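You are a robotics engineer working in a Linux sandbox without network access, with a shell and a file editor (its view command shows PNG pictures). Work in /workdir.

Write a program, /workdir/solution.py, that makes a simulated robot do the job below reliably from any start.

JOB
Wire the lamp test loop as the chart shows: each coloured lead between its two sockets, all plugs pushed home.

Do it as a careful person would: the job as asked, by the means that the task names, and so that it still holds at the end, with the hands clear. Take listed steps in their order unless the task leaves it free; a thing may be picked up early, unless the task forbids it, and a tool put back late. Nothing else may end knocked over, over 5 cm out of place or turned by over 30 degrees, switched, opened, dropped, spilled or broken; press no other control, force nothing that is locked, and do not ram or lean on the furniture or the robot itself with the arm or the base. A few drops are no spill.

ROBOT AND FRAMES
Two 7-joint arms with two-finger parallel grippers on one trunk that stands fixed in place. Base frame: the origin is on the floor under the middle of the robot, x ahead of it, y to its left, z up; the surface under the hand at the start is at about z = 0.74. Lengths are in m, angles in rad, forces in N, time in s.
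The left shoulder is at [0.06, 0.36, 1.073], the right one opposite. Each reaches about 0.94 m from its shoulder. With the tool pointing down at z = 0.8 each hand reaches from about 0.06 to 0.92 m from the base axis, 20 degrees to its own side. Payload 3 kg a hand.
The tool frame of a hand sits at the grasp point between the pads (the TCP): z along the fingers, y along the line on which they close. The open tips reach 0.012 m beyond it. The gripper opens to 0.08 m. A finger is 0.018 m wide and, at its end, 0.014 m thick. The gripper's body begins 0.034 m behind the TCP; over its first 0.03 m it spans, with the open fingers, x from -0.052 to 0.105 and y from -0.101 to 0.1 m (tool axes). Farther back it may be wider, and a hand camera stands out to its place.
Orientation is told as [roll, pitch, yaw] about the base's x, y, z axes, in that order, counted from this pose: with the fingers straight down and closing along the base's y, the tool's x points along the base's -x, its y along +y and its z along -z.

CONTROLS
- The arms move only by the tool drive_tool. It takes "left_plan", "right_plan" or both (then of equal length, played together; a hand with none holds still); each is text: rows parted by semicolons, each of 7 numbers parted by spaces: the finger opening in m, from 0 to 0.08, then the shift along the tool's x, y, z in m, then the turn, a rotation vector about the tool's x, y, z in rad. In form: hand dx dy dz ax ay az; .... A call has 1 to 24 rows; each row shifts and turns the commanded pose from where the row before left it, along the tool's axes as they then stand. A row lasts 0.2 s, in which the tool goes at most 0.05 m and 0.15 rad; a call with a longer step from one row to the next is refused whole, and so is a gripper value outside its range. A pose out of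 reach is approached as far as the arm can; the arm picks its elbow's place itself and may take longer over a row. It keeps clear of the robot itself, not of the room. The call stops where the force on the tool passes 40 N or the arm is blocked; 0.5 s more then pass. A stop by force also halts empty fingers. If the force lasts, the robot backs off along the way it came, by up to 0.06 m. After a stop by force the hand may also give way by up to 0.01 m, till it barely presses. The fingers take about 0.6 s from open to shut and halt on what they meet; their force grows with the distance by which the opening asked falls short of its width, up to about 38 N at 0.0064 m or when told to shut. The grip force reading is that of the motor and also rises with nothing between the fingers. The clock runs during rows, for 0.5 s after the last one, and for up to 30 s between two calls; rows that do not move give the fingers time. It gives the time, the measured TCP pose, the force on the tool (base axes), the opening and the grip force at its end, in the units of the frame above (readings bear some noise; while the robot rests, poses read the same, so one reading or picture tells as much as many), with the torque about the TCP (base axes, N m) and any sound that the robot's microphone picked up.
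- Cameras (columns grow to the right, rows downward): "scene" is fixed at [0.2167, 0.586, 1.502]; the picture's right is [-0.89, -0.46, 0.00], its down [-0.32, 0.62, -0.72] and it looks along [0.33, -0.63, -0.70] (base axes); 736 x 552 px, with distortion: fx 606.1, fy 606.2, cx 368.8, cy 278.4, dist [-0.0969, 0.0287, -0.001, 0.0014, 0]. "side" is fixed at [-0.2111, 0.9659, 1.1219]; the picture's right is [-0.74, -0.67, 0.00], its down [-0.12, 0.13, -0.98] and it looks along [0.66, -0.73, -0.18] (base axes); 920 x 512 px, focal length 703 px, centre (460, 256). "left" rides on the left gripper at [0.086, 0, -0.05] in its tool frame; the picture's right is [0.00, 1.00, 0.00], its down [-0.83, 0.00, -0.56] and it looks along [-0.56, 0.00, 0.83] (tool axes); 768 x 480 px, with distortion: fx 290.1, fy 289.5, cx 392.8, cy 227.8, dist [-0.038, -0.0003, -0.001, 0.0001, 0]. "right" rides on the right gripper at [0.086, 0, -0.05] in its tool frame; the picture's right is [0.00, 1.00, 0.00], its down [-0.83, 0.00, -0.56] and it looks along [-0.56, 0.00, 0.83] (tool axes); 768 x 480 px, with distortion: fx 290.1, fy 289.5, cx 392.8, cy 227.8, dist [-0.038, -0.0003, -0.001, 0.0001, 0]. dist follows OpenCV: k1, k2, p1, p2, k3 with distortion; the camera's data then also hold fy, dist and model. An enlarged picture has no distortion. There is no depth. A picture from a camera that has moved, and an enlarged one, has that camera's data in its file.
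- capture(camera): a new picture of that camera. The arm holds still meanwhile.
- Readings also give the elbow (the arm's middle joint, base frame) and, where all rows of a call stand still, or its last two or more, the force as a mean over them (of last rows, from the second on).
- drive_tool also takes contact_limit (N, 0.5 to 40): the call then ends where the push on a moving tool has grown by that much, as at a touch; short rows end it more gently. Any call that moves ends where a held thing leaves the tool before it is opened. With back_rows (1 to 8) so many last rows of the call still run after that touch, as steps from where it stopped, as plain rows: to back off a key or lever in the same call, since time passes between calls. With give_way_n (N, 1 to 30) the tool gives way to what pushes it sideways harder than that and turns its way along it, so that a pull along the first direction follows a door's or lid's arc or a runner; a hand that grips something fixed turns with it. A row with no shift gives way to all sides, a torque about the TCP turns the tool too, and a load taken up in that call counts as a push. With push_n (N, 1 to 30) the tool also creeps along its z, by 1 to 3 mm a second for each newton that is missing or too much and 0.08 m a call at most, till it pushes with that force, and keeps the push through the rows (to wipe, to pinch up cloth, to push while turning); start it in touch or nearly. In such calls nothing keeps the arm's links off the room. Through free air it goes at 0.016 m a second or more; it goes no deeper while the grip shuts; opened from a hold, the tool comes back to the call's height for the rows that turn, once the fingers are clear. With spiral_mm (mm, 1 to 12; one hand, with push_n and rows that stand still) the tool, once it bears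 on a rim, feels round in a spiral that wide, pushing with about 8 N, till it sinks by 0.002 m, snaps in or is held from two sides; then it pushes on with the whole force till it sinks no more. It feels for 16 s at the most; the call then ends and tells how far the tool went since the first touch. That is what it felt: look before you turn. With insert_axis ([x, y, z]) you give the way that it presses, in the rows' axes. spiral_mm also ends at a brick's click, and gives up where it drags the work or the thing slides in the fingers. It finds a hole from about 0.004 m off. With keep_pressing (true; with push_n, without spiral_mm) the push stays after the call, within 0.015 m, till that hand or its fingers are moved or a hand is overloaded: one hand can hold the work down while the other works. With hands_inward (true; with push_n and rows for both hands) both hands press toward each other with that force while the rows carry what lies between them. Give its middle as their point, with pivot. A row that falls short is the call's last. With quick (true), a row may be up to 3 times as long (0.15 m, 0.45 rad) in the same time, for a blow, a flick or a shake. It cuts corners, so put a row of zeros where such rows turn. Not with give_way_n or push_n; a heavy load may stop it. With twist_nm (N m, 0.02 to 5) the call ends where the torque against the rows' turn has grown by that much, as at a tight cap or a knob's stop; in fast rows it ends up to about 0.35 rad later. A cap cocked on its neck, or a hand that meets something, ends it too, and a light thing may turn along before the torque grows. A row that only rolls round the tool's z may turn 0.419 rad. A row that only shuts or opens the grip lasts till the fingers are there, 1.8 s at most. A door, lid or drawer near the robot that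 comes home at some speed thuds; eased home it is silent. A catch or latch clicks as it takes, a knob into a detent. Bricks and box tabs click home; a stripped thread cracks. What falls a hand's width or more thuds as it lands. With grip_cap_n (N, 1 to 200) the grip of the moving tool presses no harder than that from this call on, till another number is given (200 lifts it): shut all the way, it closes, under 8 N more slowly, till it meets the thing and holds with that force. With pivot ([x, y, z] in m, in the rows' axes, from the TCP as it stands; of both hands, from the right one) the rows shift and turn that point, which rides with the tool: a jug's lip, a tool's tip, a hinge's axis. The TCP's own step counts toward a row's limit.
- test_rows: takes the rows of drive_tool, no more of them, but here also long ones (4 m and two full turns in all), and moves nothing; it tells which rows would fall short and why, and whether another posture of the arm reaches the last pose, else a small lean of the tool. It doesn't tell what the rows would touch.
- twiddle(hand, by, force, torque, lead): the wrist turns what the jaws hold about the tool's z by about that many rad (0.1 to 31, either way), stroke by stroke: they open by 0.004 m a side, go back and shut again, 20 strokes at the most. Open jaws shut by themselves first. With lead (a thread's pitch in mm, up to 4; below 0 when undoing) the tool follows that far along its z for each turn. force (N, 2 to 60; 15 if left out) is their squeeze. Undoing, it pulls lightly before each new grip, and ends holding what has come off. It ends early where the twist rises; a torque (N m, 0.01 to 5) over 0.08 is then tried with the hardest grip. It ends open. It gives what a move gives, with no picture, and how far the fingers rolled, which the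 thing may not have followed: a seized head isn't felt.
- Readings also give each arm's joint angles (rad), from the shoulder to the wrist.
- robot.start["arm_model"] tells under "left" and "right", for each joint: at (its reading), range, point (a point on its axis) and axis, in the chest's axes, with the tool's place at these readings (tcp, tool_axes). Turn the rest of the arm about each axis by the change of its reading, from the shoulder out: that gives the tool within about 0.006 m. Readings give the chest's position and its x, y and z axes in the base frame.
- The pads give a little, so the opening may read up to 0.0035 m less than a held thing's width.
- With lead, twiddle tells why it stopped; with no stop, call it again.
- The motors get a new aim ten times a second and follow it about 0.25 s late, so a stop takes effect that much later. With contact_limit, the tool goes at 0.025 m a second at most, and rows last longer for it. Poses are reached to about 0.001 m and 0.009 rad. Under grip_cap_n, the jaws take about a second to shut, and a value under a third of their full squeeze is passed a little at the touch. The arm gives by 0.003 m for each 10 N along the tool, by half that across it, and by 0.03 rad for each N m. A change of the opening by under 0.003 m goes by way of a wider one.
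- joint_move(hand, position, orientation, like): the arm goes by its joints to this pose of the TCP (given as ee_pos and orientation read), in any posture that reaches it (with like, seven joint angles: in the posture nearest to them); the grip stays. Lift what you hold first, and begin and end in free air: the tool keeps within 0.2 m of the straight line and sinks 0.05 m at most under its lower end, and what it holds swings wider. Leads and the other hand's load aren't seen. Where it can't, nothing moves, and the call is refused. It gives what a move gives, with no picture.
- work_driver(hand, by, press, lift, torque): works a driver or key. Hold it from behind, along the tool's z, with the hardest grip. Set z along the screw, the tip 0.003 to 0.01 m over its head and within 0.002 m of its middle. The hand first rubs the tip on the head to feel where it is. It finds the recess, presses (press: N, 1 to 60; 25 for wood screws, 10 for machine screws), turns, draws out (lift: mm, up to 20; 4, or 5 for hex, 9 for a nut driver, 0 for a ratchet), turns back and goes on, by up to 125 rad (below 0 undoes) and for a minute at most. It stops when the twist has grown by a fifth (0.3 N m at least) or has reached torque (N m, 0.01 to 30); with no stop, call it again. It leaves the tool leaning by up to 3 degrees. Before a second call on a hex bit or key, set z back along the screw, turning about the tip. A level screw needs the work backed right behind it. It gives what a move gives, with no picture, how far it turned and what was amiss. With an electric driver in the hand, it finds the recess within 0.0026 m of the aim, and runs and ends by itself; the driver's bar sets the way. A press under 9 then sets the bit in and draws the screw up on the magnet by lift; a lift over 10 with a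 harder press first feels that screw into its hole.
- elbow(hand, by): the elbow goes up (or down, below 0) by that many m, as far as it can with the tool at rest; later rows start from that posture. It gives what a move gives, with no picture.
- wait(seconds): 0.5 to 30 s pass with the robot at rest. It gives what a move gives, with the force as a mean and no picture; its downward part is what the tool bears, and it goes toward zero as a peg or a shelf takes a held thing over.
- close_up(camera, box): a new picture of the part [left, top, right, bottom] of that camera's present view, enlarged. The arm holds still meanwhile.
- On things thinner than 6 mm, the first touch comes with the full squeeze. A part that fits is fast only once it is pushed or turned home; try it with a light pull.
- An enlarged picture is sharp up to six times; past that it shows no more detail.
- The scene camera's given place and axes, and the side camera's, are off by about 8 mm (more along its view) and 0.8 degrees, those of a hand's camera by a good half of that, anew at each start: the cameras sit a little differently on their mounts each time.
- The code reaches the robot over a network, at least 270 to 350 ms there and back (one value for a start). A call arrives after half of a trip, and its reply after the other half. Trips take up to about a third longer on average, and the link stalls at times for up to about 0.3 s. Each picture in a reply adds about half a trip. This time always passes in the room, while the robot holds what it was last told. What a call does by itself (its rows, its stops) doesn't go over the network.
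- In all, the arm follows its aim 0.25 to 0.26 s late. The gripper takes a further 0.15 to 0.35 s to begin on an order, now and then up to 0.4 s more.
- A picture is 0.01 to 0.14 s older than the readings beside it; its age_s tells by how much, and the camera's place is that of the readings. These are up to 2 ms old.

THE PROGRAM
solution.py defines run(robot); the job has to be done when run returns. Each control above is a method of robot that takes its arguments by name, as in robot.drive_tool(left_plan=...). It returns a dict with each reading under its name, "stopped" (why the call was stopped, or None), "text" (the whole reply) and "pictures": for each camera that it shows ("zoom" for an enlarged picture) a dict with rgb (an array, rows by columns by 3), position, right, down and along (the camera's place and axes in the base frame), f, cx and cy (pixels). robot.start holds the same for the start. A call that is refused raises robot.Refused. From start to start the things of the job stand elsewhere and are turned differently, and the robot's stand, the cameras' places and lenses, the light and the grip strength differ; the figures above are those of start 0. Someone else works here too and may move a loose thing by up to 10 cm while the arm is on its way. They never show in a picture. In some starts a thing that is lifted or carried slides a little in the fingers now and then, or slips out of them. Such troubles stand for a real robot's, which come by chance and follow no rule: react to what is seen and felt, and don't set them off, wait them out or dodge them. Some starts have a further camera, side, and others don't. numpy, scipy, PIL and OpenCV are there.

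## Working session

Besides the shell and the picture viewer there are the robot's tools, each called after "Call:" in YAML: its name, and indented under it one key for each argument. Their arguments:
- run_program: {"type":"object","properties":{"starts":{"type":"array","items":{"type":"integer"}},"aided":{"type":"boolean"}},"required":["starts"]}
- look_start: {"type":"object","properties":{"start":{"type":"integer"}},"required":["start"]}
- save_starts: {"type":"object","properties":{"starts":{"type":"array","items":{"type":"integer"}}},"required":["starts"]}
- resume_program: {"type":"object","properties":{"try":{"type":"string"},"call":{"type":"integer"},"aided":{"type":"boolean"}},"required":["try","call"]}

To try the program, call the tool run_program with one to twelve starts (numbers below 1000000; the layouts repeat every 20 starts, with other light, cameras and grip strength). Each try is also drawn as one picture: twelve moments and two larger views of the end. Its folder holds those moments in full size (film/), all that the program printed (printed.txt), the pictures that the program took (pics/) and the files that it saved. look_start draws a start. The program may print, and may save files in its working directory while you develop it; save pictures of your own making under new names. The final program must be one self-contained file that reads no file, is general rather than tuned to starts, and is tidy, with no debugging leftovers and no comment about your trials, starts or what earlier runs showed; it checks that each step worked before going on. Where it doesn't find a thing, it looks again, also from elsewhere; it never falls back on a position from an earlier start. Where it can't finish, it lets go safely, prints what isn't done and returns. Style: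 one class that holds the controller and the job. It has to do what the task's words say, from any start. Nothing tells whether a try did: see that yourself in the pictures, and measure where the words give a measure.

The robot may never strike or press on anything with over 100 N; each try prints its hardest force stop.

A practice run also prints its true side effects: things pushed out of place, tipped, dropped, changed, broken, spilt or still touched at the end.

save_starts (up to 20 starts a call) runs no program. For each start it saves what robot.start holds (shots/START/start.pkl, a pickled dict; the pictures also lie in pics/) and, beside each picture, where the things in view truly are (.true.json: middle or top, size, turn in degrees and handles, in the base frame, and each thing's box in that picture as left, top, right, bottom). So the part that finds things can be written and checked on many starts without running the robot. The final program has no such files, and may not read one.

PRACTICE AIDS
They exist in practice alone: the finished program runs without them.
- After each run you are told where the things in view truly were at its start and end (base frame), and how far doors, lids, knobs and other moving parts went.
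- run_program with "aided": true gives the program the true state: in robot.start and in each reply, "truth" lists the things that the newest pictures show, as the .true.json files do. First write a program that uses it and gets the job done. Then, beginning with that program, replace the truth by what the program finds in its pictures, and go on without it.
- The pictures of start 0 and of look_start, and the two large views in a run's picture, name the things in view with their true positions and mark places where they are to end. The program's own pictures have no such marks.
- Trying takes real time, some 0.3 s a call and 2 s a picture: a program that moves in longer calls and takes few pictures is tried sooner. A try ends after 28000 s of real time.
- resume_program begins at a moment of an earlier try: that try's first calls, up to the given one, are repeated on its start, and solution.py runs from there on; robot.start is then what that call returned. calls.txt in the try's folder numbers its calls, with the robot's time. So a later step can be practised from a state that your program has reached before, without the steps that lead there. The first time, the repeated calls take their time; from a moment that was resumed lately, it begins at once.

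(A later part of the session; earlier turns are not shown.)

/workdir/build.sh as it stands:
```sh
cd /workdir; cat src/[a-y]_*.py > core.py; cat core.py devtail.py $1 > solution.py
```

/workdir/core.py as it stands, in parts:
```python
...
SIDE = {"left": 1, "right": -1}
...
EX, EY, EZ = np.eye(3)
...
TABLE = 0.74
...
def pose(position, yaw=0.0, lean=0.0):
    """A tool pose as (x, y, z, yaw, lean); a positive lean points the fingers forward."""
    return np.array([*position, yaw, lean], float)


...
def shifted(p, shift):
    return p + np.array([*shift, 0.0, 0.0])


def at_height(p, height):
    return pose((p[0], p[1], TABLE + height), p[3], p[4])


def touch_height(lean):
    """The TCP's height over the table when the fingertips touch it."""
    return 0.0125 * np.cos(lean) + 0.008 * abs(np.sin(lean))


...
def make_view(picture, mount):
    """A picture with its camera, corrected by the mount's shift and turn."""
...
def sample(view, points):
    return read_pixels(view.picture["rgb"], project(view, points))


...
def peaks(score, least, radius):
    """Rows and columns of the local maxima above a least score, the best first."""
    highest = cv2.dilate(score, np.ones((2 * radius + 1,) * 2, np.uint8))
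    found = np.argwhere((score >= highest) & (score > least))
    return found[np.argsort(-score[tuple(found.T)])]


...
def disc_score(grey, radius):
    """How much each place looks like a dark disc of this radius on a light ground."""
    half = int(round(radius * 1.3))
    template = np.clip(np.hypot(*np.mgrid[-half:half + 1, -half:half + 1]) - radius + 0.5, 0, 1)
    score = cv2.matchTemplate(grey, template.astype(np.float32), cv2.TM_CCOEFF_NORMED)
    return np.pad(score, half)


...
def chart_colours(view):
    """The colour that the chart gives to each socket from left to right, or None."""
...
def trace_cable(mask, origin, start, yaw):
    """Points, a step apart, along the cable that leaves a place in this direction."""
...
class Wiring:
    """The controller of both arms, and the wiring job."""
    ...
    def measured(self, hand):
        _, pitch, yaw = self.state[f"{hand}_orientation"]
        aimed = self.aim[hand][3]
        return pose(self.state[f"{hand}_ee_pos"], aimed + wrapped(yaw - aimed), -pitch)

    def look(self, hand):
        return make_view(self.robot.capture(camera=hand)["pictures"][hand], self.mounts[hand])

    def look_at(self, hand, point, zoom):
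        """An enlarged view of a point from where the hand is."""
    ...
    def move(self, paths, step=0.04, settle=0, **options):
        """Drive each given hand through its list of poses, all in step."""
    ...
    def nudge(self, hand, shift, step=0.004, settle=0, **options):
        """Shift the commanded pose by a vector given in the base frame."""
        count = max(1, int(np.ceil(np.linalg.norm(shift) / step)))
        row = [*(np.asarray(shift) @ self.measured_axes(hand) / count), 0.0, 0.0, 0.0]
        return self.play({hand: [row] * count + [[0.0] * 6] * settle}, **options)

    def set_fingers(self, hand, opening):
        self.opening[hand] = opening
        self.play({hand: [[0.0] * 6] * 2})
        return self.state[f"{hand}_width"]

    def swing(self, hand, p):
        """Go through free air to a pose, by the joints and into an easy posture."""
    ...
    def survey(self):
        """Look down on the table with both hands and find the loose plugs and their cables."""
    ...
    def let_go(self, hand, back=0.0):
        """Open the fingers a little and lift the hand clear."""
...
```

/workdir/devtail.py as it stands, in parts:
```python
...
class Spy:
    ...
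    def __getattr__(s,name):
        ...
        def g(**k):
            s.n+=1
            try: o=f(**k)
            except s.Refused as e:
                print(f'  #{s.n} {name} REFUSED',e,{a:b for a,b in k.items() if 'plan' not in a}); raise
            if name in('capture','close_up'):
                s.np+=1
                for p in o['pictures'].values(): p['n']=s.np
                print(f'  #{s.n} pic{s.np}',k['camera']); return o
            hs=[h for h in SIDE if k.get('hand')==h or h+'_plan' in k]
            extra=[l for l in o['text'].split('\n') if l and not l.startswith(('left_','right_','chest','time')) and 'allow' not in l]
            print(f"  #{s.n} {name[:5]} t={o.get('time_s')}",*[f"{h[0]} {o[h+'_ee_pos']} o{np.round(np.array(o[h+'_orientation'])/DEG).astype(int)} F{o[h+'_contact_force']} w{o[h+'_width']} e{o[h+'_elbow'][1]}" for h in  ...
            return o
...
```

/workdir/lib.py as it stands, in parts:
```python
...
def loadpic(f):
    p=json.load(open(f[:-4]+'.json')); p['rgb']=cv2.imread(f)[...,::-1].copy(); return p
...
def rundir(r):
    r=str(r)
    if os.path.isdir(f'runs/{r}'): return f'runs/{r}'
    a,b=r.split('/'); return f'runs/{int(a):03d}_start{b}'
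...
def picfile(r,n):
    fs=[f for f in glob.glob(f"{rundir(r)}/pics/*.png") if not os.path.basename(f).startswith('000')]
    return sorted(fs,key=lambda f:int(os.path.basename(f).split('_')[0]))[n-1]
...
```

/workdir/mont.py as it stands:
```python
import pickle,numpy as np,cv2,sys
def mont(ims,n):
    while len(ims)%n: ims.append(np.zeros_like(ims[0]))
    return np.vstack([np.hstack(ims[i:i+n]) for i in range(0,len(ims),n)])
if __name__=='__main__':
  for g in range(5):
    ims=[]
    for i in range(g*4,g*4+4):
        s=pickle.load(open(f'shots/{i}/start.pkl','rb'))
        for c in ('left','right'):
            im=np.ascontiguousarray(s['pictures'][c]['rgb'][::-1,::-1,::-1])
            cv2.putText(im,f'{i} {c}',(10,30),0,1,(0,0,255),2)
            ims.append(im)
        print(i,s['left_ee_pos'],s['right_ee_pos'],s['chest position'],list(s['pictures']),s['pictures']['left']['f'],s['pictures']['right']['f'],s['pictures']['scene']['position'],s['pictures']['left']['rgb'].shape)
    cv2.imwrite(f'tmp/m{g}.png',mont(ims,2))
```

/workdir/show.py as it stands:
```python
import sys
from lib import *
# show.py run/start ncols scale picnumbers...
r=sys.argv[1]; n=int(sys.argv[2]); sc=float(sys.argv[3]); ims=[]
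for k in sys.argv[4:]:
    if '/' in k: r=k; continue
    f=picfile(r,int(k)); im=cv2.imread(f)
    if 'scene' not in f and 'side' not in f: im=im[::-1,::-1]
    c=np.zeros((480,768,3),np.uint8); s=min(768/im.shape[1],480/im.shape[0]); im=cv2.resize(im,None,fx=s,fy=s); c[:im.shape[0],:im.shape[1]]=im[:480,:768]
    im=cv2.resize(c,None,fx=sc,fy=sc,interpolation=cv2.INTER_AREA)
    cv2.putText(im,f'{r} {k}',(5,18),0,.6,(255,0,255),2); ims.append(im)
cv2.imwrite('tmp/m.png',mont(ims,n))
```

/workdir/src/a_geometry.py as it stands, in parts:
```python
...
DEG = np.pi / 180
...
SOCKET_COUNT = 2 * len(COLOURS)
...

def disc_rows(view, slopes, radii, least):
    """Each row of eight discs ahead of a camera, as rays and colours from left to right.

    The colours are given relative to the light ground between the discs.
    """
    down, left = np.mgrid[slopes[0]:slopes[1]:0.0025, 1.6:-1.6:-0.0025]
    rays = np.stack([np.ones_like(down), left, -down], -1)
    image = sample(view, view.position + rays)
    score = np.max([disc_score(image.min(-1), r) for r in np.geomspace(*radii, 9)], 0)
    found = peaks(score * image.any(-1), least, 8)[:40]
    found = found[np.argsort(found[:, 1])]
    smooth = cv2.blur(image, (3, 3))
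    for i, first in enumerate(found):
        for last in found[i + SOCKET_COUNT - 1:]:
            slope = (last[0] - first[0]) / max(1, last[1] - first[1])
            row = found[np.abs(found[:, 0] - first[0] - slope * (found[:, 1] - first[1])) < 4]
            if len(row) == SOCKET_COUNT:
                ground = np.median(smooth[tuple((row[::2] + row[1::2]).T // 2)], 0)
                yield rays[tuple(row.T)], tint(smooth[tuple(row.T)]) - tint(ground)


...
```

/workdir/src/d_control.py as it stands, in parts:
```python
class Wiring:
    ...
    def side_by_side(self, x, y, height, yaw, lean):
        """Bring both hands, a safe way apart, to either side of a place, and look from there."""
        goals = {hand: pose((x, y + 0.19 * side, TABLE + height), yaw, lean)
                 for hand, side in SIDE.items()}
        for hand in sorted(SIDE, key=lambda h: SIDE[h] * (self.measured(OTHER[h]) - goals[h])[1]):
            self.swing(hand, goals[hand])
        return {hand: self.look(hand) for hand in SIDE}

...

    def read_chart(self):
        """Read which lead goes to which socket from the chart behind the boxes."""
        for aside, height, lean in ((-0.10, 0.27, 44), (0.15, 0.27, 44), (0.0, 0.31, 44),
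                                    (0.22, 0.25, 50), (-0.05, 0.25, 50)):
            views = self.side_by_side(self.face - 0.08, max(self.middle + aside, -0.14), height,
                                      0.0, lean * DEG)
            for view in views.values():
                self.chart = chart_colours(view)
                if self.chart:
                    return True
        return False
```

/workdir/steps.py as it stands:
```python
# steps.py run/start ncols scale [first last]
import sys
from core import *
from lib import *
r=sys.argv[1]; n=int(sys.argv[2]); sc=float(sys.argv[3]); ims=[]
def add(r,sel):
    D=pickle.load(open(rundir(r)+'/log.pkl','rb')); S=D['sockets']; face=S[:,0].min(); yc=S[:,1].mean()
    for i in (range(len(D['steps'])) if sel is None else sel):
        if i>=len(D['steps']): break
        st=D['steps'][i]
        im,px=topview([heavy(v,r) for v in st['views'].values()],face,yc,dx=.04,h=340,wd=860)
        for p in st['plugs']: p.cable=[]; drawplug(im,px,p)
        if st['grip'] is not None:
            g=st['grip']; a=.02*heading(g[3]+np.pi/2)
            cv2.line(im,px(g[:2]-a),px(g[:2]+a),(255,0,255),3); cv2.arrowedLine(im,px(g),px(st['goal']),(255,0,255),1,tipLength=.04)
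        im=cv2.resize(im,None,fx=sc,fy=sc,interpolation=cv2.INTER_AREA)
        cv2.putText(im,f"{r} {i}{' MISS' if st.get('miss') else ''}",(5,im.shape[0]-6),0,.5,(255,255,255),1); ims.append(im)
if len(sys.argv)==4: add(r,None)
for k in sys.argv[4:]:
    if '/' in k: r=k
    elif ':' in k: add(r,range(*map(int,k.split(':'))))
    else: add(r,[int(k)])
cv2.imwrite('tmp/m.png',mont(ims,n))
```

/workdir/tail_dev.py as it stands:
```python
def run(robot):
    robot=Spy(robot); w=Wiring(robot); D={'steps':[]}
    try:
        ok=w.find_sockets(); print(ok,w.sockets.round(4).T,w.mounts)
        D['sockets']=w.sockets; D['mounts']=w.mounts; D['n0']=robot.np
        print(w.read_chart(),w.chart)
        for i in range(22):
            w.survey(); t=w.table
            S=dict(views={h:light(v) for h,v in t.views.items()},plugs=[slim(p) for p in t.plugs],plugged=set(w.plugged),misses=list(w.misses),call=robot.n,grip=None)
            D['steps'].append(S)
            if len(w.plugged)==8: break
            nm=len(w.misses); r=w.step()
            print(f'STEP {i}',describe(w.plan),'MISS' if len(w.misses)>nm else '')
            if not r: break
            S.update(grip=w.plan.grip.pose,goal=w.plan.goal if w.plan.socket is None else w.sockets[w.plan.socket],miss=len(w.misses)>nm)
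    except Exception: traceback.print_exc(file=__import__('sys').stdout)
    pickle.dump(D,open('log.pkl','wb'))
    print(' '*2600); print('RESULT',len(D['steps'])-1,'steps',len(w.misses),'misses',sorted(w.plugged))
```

View /workdir/tmp/m.png

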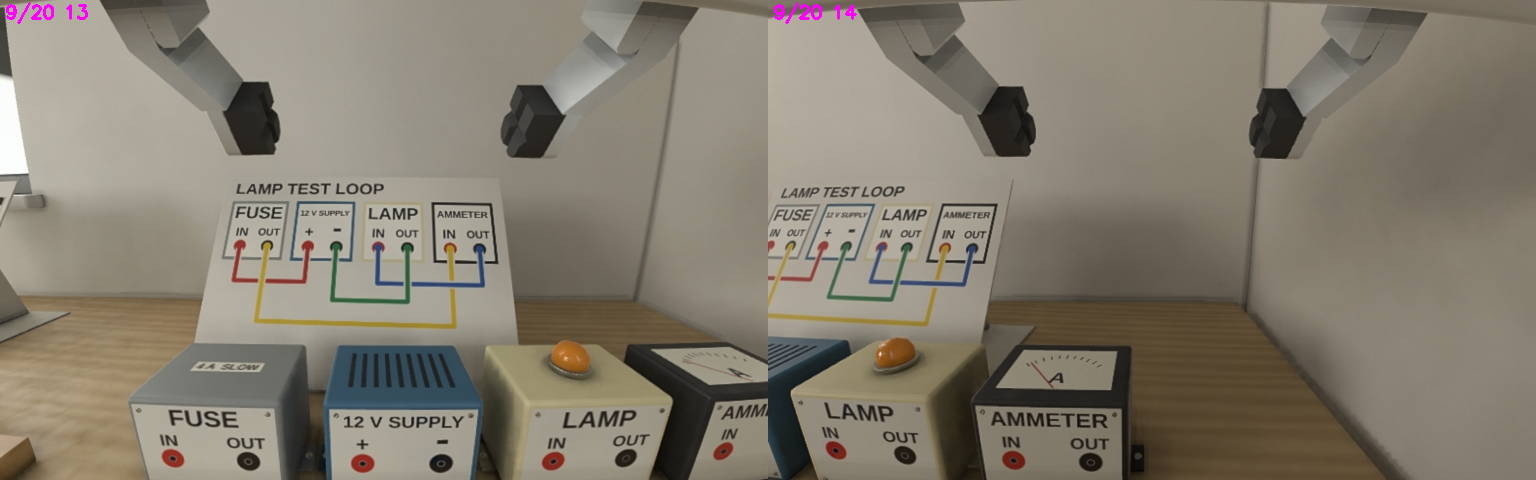

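```bash
cd /workdir && python3 - <<'E'
s=open('devtail.py').read()
s=s.replace("('left_','right_','chest','time')","('left_','right_','chest','time','stop')")
s=s.replace("o['stopped'] or '',extra or '')","short(o['stopped']),extra or '')")
s+='''def short(t):
    if not t: return ''
    t=t.split('; the commanded')[0].replace('stopped in row ','STOP r').replace(' (left hand)','').replace(' (right hand)','')
    return t.replace('the force on the tool changed by as much as was asked','touch').replace(' (the readings are from after the stop)','')
'''
open('devtail.py','w').write(s)
E
cat > t7.py <<'E'
from core import *
from lib import *
import re
def chart_views():
    for d in sorted(glob.glob('runs/0*')):
        if d[5:8]<'008': continue
        try: D=pickle.load(open(d+'/log.pkl','rb'))
        except: continue
        if 'n0' not in D: continue
        for n in range(D['n0']+1,D['n0']+9):
            try: f=picfile(d[5:],n)
            except IndexError: break
            p=loadpic(f)
            if p['along'][2]<-.5: break
            if 'zoom' in f: continue
            yield d[5:],n,make_view(p,D['mounts'][f.split('_')[-1][:-4]])
if __name__=='__main__':
  for r,n,view in chart_views():
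    if r!='009_start20': continue
    down, left = np.mgrid[-.3:.6:0.0025, 1.6:-1.6:-0.0025]
    rays = np.stack([np.ones_like(down), left, -down], -1)
    image = sample(view, view.position + rays)
    score = np.max([disc_score(image.min(-1), r) for r in np.geomspace(4,12, 9)], 0)
    found = peaks(score * image.any(-1), .7, 8)
    print(r,n,chart_colours(view),[(int(a),int(b),round(float(score[a,b]),2)) for a,b in found][:14])
E
python3 t7.py
```

```text
009_start20 13 None [(200, 687, 0.88), (200, 747, 0.87), (198, 547, 0.86), (199, 587, 0.86), (197, 489, 0.85), (201, 789, 0.85), (199, 646, 0.84), (197, 450, 0.84), (151, 557, 0.76), (177, 549, 0.75), (205, 1145, 0.74), (170, 175, 0.74), (253, 698, 0.74), (152, 791, 0.73)]
009_start20 14 None [(198, 399, 0.81), (198, 359, 0.8), (96, 678, 0.78), (197, 302, 0.78), (196, 264, 0.75), (352, 1126, 0.74), (196, 208, 0.74), (200, 1194, 0.73), (151, 383, 0.73), (176, 91, 0.72), (245, 640, 0.72), (174, 219, 0.72), (307, 1187, 0.72), (340, 800, 0.72)]
009_start20 15 ['yellow', 'red', 'yellow', 'red', 'green', 'blue', 'green', 'blue'] [(197, 734, 0.88), (196, 694, 0.87), (197, 794, 0.85), (132, 303, 0.84), (198, 835, 0.83), (210, 254, 0.81), (210, 227, 0.81), (175, 255, 0.8), (210, 202, 0.8), (210, 105, 0.8), (210, 158, 0.8), (210, 132, 0.8), (198, 896, 0.79), (150, 237, 0.79)]
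009_start20 16 ['red', 'yellow', 'red', 'green', 'blue', 'green', 'yellow', 'blue'] [(199, 609, 0.87), (200, 650, 0.86), (198, 550, 0.86), (197, 453, 0.84), (198, 510, 0.84), (197, 414, 0.82), (196, 358, 0.8), (354, 700, 0.79), (196, 319, 0.78), (151, 443, 0.78), (152, 601, 0.76), (150, 432, 0.75), (251, 532, 0.73), (242, 606, 0.73)]
```

```bash
cd /workdir && python3 - <<'E'
s=open('src/a_geometry.py').read()
a=s.index("            row = found[np.abs(found[:, 0]"); b=s.index("                ground = np.median(smooth")
s=s[:a]+'''            on_line = np.abs(found[:, 0] - first[0] - slope * (found[:, 1] - first[1])) < 3
            row = found[on_line & (found[:, 1] >= first[1]) & (found[:, 1] <= last[1])]
            if len(row) == SOCKET_COUNT and stands_in_pairs(row[:, 1]):
'''+s[b:]
s=s.replace('''def disc_rows(''','''def stands_in_pairs(places):
    """Whether these places along a line form evenly spaced pairs."""
    gaps = np.maximum(np.diff(places), 1)
    ratios = np.r_[gaps[1::2] / gaps[:-1:2], gaps[1::2] / gaps[2::2]]
    return ratios.min() > 1.05 and ratios.max() < 1.25 * ratios.min()


def disc_rows(''')
s=s.replace("least, 8)[:40]","least, 8)[:60]")
open('src/a_geometry.py','w').write(s)
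s=open('src/d_control.py').read()
a=s.index('    def read_chart')
s=s[:a]+'''    def read_chart(self):
        """Read each socket's lead from the chart behind the boxes, until two views agree."""
        readings = []
        for aside, height, lean in ((-0.10, 0.27, 44), (0.19, 0.27, 44), (0.0, 0.31, 44),
                                    (0.24, 0.25, 50), (-0.05, 0.25, 50), (0.12, 0.31, 40)):
            y = np.clip(self.middle + aside, -0.14, 0.18)
            for view in self.side_by_side(self.face - 0.08, y, height, 0.0, lean * DEG).values():
                reading = chart_colours(view)
                if reading and reading in readings:
                    self.chart = reading
                    return True
                readings.append(reading)
        return False
'''
open('src/d_control.py','w').write(s)
E
bash build.sh tail_dev.py; python3 - <<'E'
from t7 import *
print([(r[4:],n,''.join(c[0] for c in chart_colours(v) or '-')) for r,n,v in chart_views()])
E
python3 steps.py 9/30 3 .62 0:19; grep -B1 "socket None" runs/009_start30/printed.txt | grep -o "pic[0-9]*" | tr '\n' ' '; grep "passed its limit" runs/009_start30/printed.txt | cut -c1-200
```

```text
[('start23', 13, 'ryrgbgyb'), ('start23', 14, 'ryrgbgyb'), ('start26', 13, 'ryrgbgyb'), ('start26', 14, 'ryrgbgyb'), ('start31', 11, 'ryrgbgyb'), ('start31', 12, 'ryrgbgyb'), ('start32', 11, 'ryrgbgyb'), ('start32', 12, '-'), ('start33', 33, 'ryrgbgyb'), ('start33', 34, 'ryrgbgyb'), ('start38', 15, 'ryrgbgyb'), ('start38', 16, 'ryrgbgyb'), ('start20', 13, 'ryrgbgyb'), ('start20', 14, '-'), ('start20', 15, 'ryrgbgyb'), ('start20', 16, 'ryrgbgyb'), ('start30', 13, 'ryrgbgyb'), ('start30', 14, 'ryrgbgyb'), ('start33', 13, 'ryrgbgyb'), ('start33', 14, 'ryrgbgyb')]
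pic18 pic22 pic26 pic33 pic43 pic59 pic66 pic76   #218 drive t=506.7 l [0.6295, 0.113, 0.7668] o[  0 -15  12] F[-0.2, 0.6, 0.4] w0.0001 e0.2396  stopped in row 1 (left hand): the force on the tool passed its limit at 40 N (the readings are from aft
```

View /workdir/tmp/m.png

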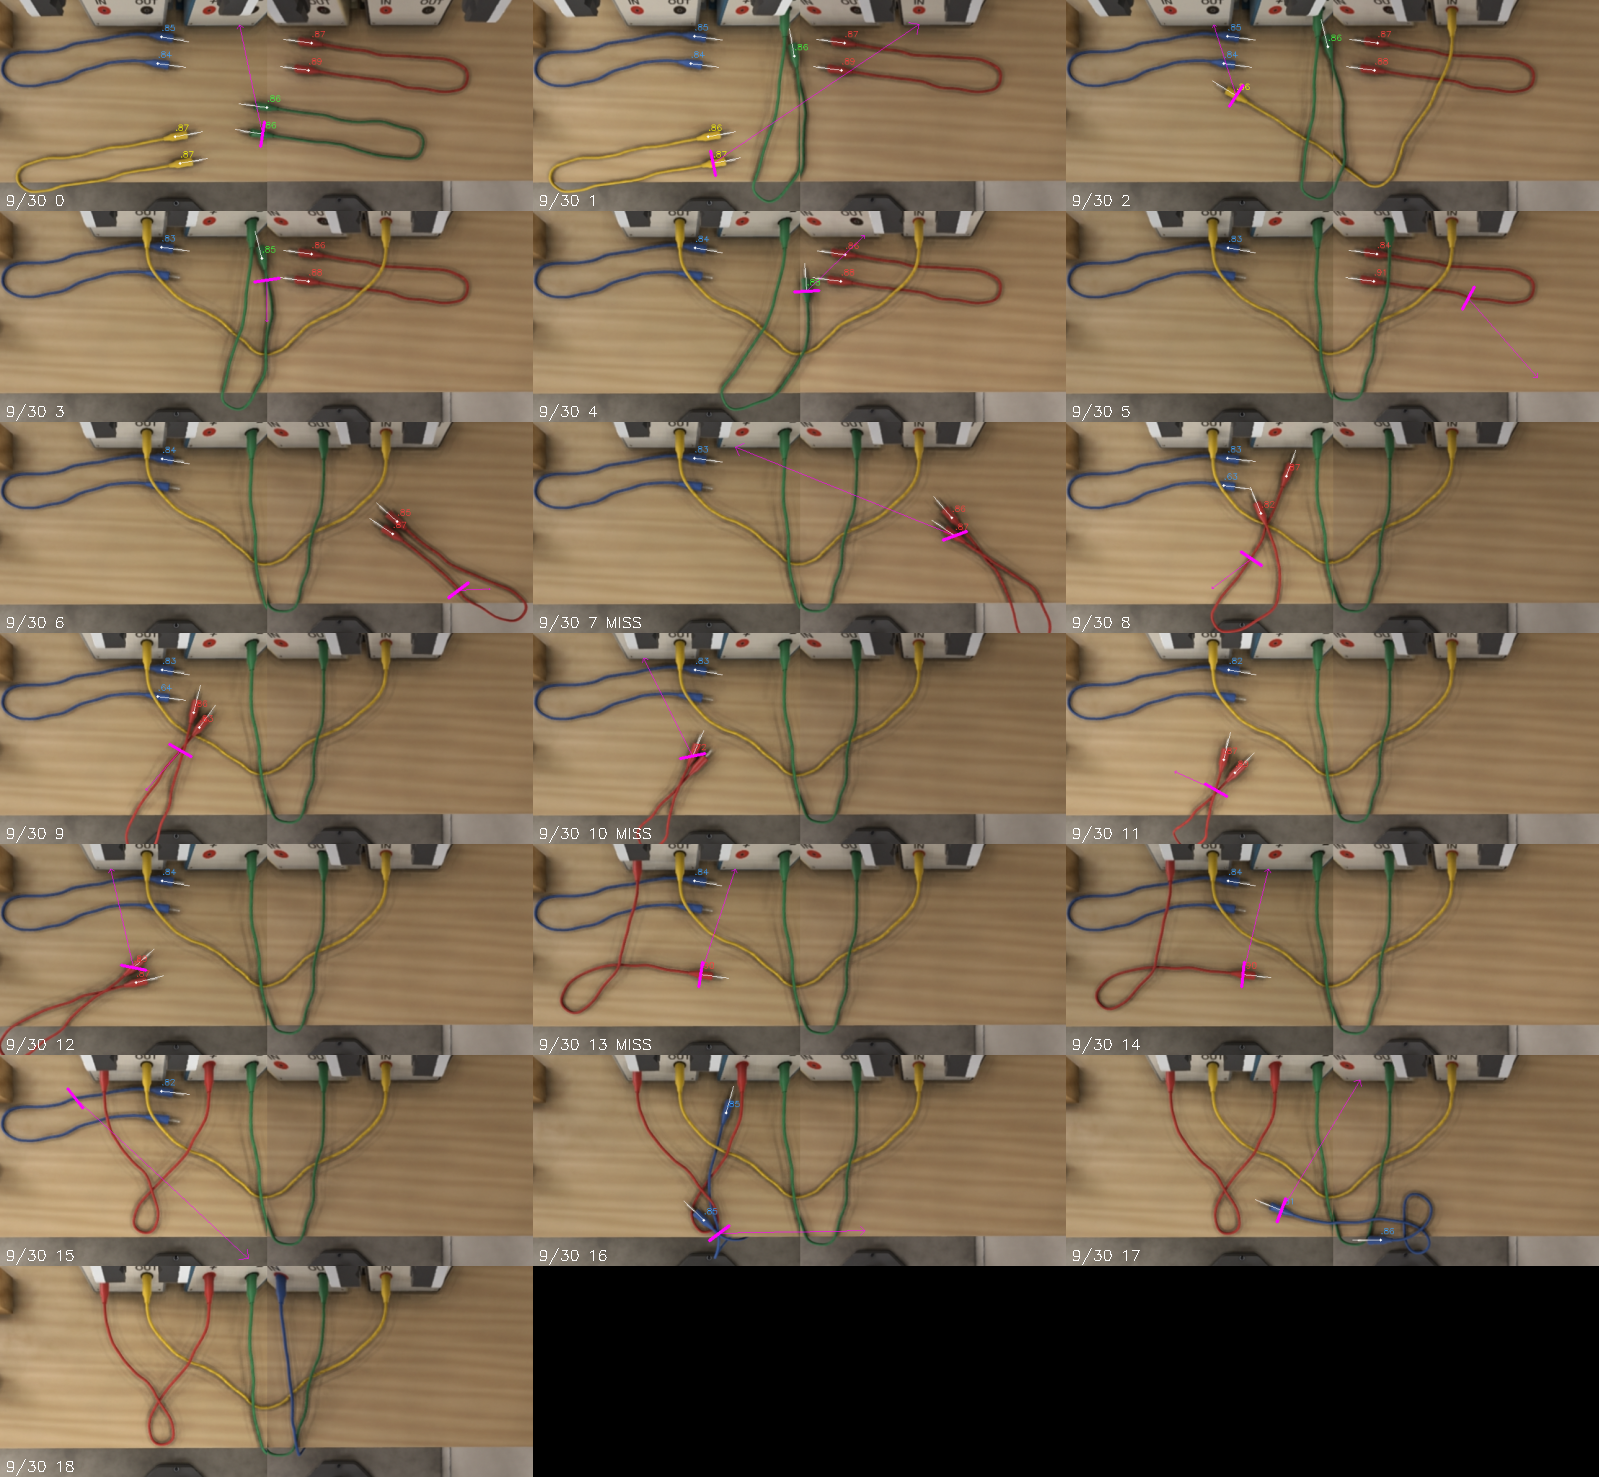

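```bash
cd /workdir && python3 show.py 9/30 3 .55 18 22 43 59 66 76
```

```text
(no output)
```

View /workdir/tmp/m.png

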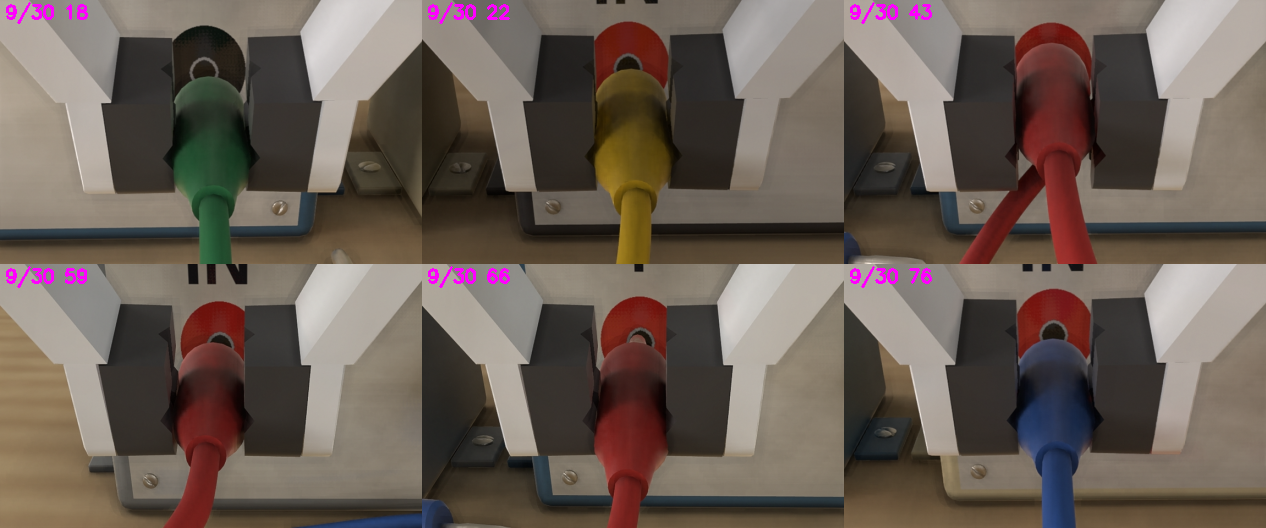

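Call:
save_starts:
  starts: [30]

```text
shots/30: start.pkl, pics/000_scene.true.json, pics/000_right.true.json, pics/000_left.true.json, pics/000_side.true.json
```

```bash
cd /workdir && cat > mkresume.py <<'E'
# mkresume.py run/start step tail.py
import sys,base64,subprocess
from lib import *
r=sys.argv[1]; D=pickle.load(open(rundir(r)+'/log.pkl','rb')); st=D['steps'][int(sys.argv[2])]
k=int(r.split('/')[1])
s=D.get('start') or pickle.load(open(f'shots/{k}/start.pkl','rb'))
for p in s['pictures'].values(): p['rgb']=None
blob=base64.b64encode(pickle.dumps(dict(start=s,sockets=D['sockets'],mounts=D['mounts'],plugged=st['plugged']))).decode()
open('tmp/rt.py','w').write(f'''
def restore(robot):
    import base64
    B=pickle.loads(base64.b64decode("{blob}"))
    for p in B['start']['pictures'].values(): p['rgb']=np.zeros((480,768,3))
    robot=Spy(robot); robot.start=B['start']; w=Wiring(robot); w.state=robot.wait(seconds=.5)
    w.sockets,w.mounts,w.plugged=B['sockets'],B['mounts'],B['plugged']; w.face=w.sockets[:,0].min(); w.middle=w.sockets[:,1].mean()
    w.chart=['red','yellow','red','green','blue','green','yellow','blue']
    w.opening={{h:min(.08,w.state[h+'_width']) for h in SIDE}}
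    return robot,w
'''+open(sys.argv[3]).read())
subprocess.run(['bash','build.sh','tmp/rt.py']); print('resume at call',st['call']-2)
E
cat > tail_x.py <<'E'
def run(robot):
    robot,w=restore(robot); h='right'; s=w.sockets[4]
    w.survey(); T=w.table
    cab=trace_cable(T.masks['blue'],T.origin,s[:2]-[.1,0.01],np.pi); print(cab[-8:],T.edge)
    i=np.argmin(np.abs(cab[:,0]-T.edge-.002)); 
    w.swing('left',pose((w.face-.2,s[1]+.36,TABLE+.2),-60*DEG,15*DEG))
    p=pose((*cab[i],TABLE+touch_height(15*DEG)),0,15*DEG)
    w.swing(h,at_height(p,.13)); w.opening[h]=.02
    w.move({h:[shifted(p,.016*EZ)]},step=.015,settle=1); w.nudge(h,p[:3]-w.measured(h)[:3],step=.002,contact_limit=4); w.set_fingers(h,0)
    w.move({h:[at_height(p,.05),pose((w.face-.17,s[1],TABLE+.19),0,15*DEG),pose((w.face-.05,s[1],TABLE+.23),0,15*DEG)]},step=.015,settle=3)
    w.look('left'); robot.capture(camera='scene')
    w.move({h:[pose((w.face-.07,s[1]-.13,TABLE+.16),-30*DEG,15*DEG),pose((w.face-.10,s[1]-.18,TABLE+.03),-30*DEG,15*DEG)]},step=.015,settle=3)
    w.look('left')
    w.let_go(h); w.survey()
    print(' '*2600)
E
python3 mkresume.py 9/30 18 tail_x.py
```

```text
resume at call 339
```

Call:
resume_program:
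  try: "009_start30"
  call: 339

```text
start 30: the program ran to its end; ended at 829 s after 21 calls; force stops 1, the hardest at 40 N; side effects: none; picture: runs/011_start30/film.png
truly, at the start (base frame, m): red test lead middle [0.713, -0.272, 0.743]; red banana plug middle [0.713, -0.116, 0.746], turned 85.0 degrees; red banana plug middle [0.756, -0.122, 0.746], turned 64.0 degrees; yellow test lead middle [0.556, 0.225, 0.742]; yellow banana plug middle [0.564, 0.069, 0.746], turned 155.0 degrees; yellow banana plug middle [0.607, 0.078, 0.746], turned 123.0 degrees; blue test lead middle [0.731, 0.255, 0.743]; blue banana plug middle [0.721, 0.106, 0.746], turned 89.0 degrees; blue banana plug middle [0.765, 0.1, 0.746], turned 89.0 degrees; green test lead middle [0.607, -0.199, 0.743]; green banana plug middle [0.61, -0.043, 0.746], turned 83.0 degrees; green banana plug middle [0.654, -0.05, 0.746], turned 57.0 degrees; brown bulb holder middle [0.64, 0.395, 0.765], turned 90.0 degrees; opal round bulb middle [0.78, 0.384, 0.783], turned 90.0 degrees; black bulb holder middle [0.64, 0.465, 0.765], turned 90.0 degrees; amber round bulb middle [0.78, 0.456, 0.783], turned 90.0 degrees
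truly, at the end (base frame, m): red test lead middle [0.638, 0.115, 0.761]; red banana plug middle [0.776, 0.192, 0.782], turned -98.0 degrees; red banana plug middle [0.776, 0.044, 0.782], turned 174.0 degrees; yellow test lead middle [0.665, -0.06, 0.758]; yellow banana plug middle [0.776, -0.252, 0.782], turned -103.0 degrees; yellow banana plug middle [0.776, 0.132, 0.782], turned -106.0 degrees; blue test lead middle [0.576, -0.17, 0.694]; blue banana plug middle [0.776, -0.104, 0.782], turned -156.0 degrees; blue banana plug middle [0.534, -0.19, 0.471], turned 92.0 degrees; green test lead middle [0.637, -0.13, 0.759]; green banana plug middle [0.776, -0.016, 0.782], turned 65.0 degrees; green banana plug middle [0.776, -0.164, 0.782], turned 41.0 degrees; opal round bulb middle [0.78, 0.384, 0.783], turned 90.0 degrees; brown bulb holder middle [0.64, 0.395, 0.765], turned 90.0 degrees; amber round bulb middle [0.78, 0.456, 0.783], turned 90.0 degrees; black bulb holder middle [0.64, 0.465, 0.765], turned 90.0 degrees
```

```bash
cd /workdir; d=$(ls runs | tail -1); echo $d; cut -c1-130 runs/$d/printed.txt | head -34; python3 show.py $d 2 .9 3 4 5 7
```

```text
011_start30
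  #1 wait t=788.8   
  #2 joint t=790.0 l [0.6843, 0.1299, 0.9551] o[ 0 21  0] F[-0.1, 0.1, -0.8] w0.0169 e0.2803   
  #3 pic1 left
  #4 pic2 right
[[ 0.5536 -0.1101]
 [ 0.5487 -0.1089]
 [ 0.5439 -0.1077]
 [ 0.5389 -0.1071]
 [ 0.534  -0.1077]
 [ 0.5291 -0.1089]
 [ 0.5244 -0.1107]
 [ 0.52   -0.113 ]] 0.5316854293393102
  #5 joint t=794.6 l [0.5852, 0.2563, 0.94] o[  0 -15 -60] F[-0.1, -0.5, 0.6] w0.0169 e0.3421   
  #6 joint t=797.4 r [0.5331, -0.1071, 0.8696] o[  0 -15   0] F[0.3, -0.1, 0.1] w0.0255 e-0.2824   
  #7 drive t=799.8 r [0.5339, -0.1081, 0.7704] o[  0 -15   0] F[0.2, 0.3, -0.4] w0.0195 e-0.2374   
  #8 drive t=802.6 r [0.534, -0.107, 0.7546] o[  0 -15   0] F[0.0, 0.5, -0.2] w0.0195 e-0.2275 {'contact_limit': 4}  
  #9 drive t=804.2 r [0.5341, -0.107, 0.7544] o[  0 -15   0] F[0.0, -0.4, 0.5] w0.0042 e-0.229   
  #10 drive t=810.0 r [0.7342, -0.1048, 0.9698] o[  0 -15   0] F[-1.2, 0.4, -0.9] w0.0039 e-0.2818   
  #11 drive t=811.3 r [0.7342, -0.1046, 0.9699] o[  0 -15   0] F[-0.7, -0.1, -0.1] w0.0039 e-0.2818   
  #12 pic3 left
  #13 pic4 scene
  #14 drive t=818.0 r [0.6852, -0.2833, 0.7703] o[  0 -15 -30] F[0.4, 1.7, 0.3] w0.0042 e-0.296   
  #15 pic5 left
  #16 drive t=820.1 r [0.6859, -0.2843, 0.7702] o[  0 -15 -30] F[0.4, -0.8, -0.3] w0.018 e-0.2964   
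  #17 drive t=822.4 r [0.6853, -0.2843, 0.8899] o[  0 -15 -30] F[0.3, 0.2, -0.1] w0.018 e-0.322   
  #18 joint t=824.8 r [0.685, -0.2495, 0.9552] o[ 0 21  0] F[1.0, 0.9, -0.9] w0.018 e-0.3244   
  #19 joint t=827.9 l [0.6848, 0.1295, 0.9548] o[ 0 21  0] F[1.5, -0.2, -0.5] w0.0169 e0.2765   
  #20 pic6 left
  #21 pic7 right
                                                                                                                                  
```

View /workdir/tmp/m.png

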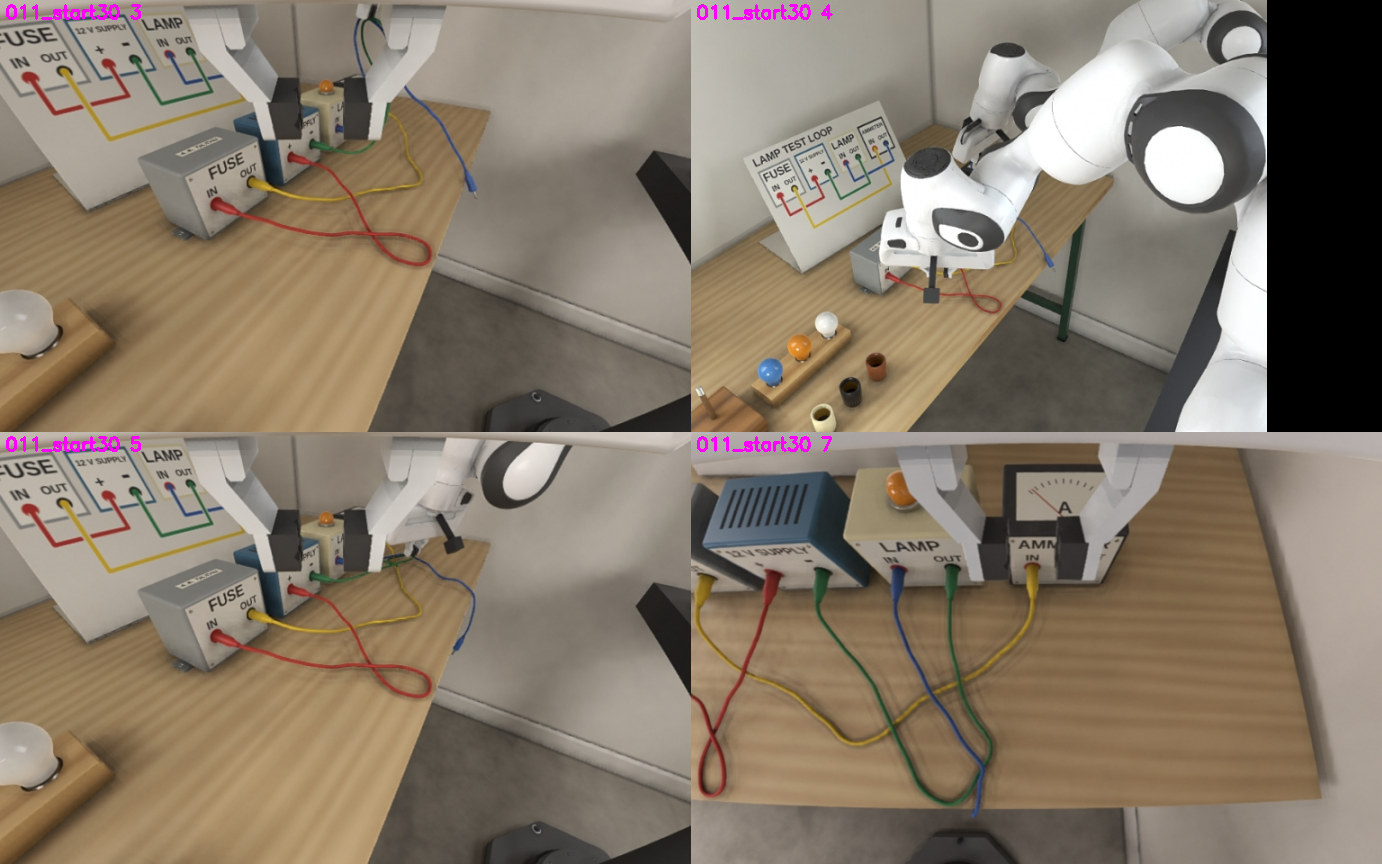

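```bash
cd /workdir && cat > tail_x.py <<'E'
def run(robot):
    robot,w=restore(robot); h='right'; s=w.sockets[4]
    w.swing('left',pose((w.face-.17,s[1]+.40,TABLE+.2),-75*DEG,32*DEG))
    p=pose((w.face-.07,s[1]-.002,TABLE+touch_height(15*DEG)+.001),0,15*DEG)
    w.swing(h,at_height(p,.13)); w.opening[h]=.024
    w.move({h:[shifted(p,.016*EZ)]},step=.015,settle=1,contact_limit=8); w.nudge(h,p[:3]-w.measured(h)[:3],step=.002,contact_limit=4); w.set_fingers(h,0.001)
    w.look_at(h,w.measured(h)[:3],1.5)
    w.move({h:[pose((w.face-.12,s[1],TABLE+.07),0,15*DEG),pose((w.face-.15,s[1],TABLE+.17),0,15*DEG)]},step=.015,settle=1,contact_limit=4)
    w.look('left'); w.look(h)
    w.move({h:[pose((w.face-.12,s[1]-.05,TABLE+.32),60*DEG,15*DEG)]},step=.015,settle=3,contact_limit=4)
    w.look('left')
    print(' '*2600)
E
python3 mkresume.py 9/30 18 tail_x.py
```

```text
resume at call 339
```

Call:
resume_program:
  try: "009_start30"
  call: 339

```text
start 30: the program ran to its end; ended at 816 s after 12 calls; force stops 0; side effects: tl blue lead is still touched; picture: runs/012_start30/film.png
truly, at the start (base frame, m): red test lead middle [0.713, -0.272, 0.743]; red banana plug middle [0.713, -0.116, 0.746], turned 85.0 degrees; red banana plug middle [0.756, -0.122, 0.746], turned 64.0 degrees; yellow test lead middle [0.556, 0.225, 0.742]; yellow banana plug middle [0.564, 0.069, 0.746], turned 155.0 degrees; yellow banana plug middle [0.607, 0.078, 0.746], turned 123.0 degrees; blue test lead middle [0.731, 0.255, 0.743]; blue banana plug middle [0.721, 0.106, 0.746], turned 89.0 degrees; blue banana plug middle [0.765, 0.1, 0.746], turned 89.0 degrees; green test lead middle [0.607, -0.199, 0.743]; green banana plug middle [0.61, -0.043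, 0.746], turned 83.0 degrees; green banana plug middle [0.654, -0.05, 0.746], turned 57.0 degrees; brown bulb holder middle [0.64, 0.395, 0.765], turned 90.0 degrees; opal round bulb middle [0.78, 0.384, 0.783], turned 90.0 degrees; black bulb holder middle [0.64, 0.465, 0.765], turned 90.0 degrees; amber round bulb middle [0.78, 0.456, 0.783], turned 90.0 degrees
truly, at the end (base frame, m): red test lead middle [0.638, 0.115, 0.761]; red banana plug middle [0.776, 0.192, 0.782], turned -98.0 degrees; red banana plug middle [0.776, 0.044, 0.782], turned 174.0 degrees; yellow test lead middle [0.665, -0.06, 0.758]; yellow banana plug middle [0.776, -0.252, 0.782], turned -101.0 degrees; yellow banana plug middle [0.776, 0.132, 0.782], turned -105.0 degrees; blue test lead middle [0.586, -0.107, 0.748]; blue banana plug middle [0.776, -0.104, 0.782], turned 39.0 degrees; blue banana plug middle [0.532, -0.097, 0.523], turned 124.0 degrees; green test lead middle [0.627, -0.084, 0.758]; green banana plug middle [0.776, -0.016, 0.782], turned 46.0 degrees; green banana plug middle [0.776, -0.164, 0.782], turned 46.0 degrees; brown bulb holder middle [0.64, 0.395, 0.765], turned 90.0 degrees; opal round bulb middle [0.78, 0.384, 0.783], turned 90.0 degrees; black bulb holder middle [0.64, 0.465, 0.765], turned 90.0 degrees; amber round bulb middle [0.78, 0.456, 0.783], turned 90.0 degrees
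```

```bash
cd /workdir; d=$(ls runs | tail -1); echo $d; cut -c1-150 runs/$d/printed.txt | head -14; python3 show.py $d 2 .8 1 2 3 4
```

```text
012_start30
  #1 wait t=788.8   
  #2 joint t=792.9 l [0.6145, 0.296, 0.9399] o[  0 -32 -75] F[-0.1, 0.2, -0.2] w0.0169 e0.3615   
  #3 joint t=796.1 r [0.7147, -0.1065, 0.8701] o[  0 -15   0] F[0.1, -0.4, 0.9] w0.0255 e-0.262   
  #4 drive t=801.1 r [0.7151, -0.1062, 0.7713] o[  0 -15   0] F[0.1, -0.4, 0.1] w0.0233 e-0.2432 {'contact_limit': 8}  
  #5 drive t=803.8 r [0.7146, -0.1063, 0.7547] o[  0 -15   0] F[-1.4, -0.4, 0.5] w0.0233 e-0.2409 {'contact_limit': 4}  
  #6 drive t=805.5 r [0.7146, -0.1063, 0.7548] o[  0 -15   0] F[0.9, 0.3, -0.2] w0.0002 e-0.2409   
  #7 pic1 right
  #8 drive t=811.9 r [0.6549, -0.1041, 0.8452] o[  0 -15   0] F[1.9, 0.6, -1.8] w0.0002 e-0.26 {'contact_limit': 4} STOP r8: touch 
  #9 pic2 left
  #10 pic3 right
  #11 drive t=814.7 r [0.6554, -0.1061, 0.8527] o[  0 -15   3] F[0.5, 0.5, -0.9] w0.0002 e-0.2693 {'contact_limit': 4} STOP r2: touch 
  #12 pic4 left
                                                                                                                                                      
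```

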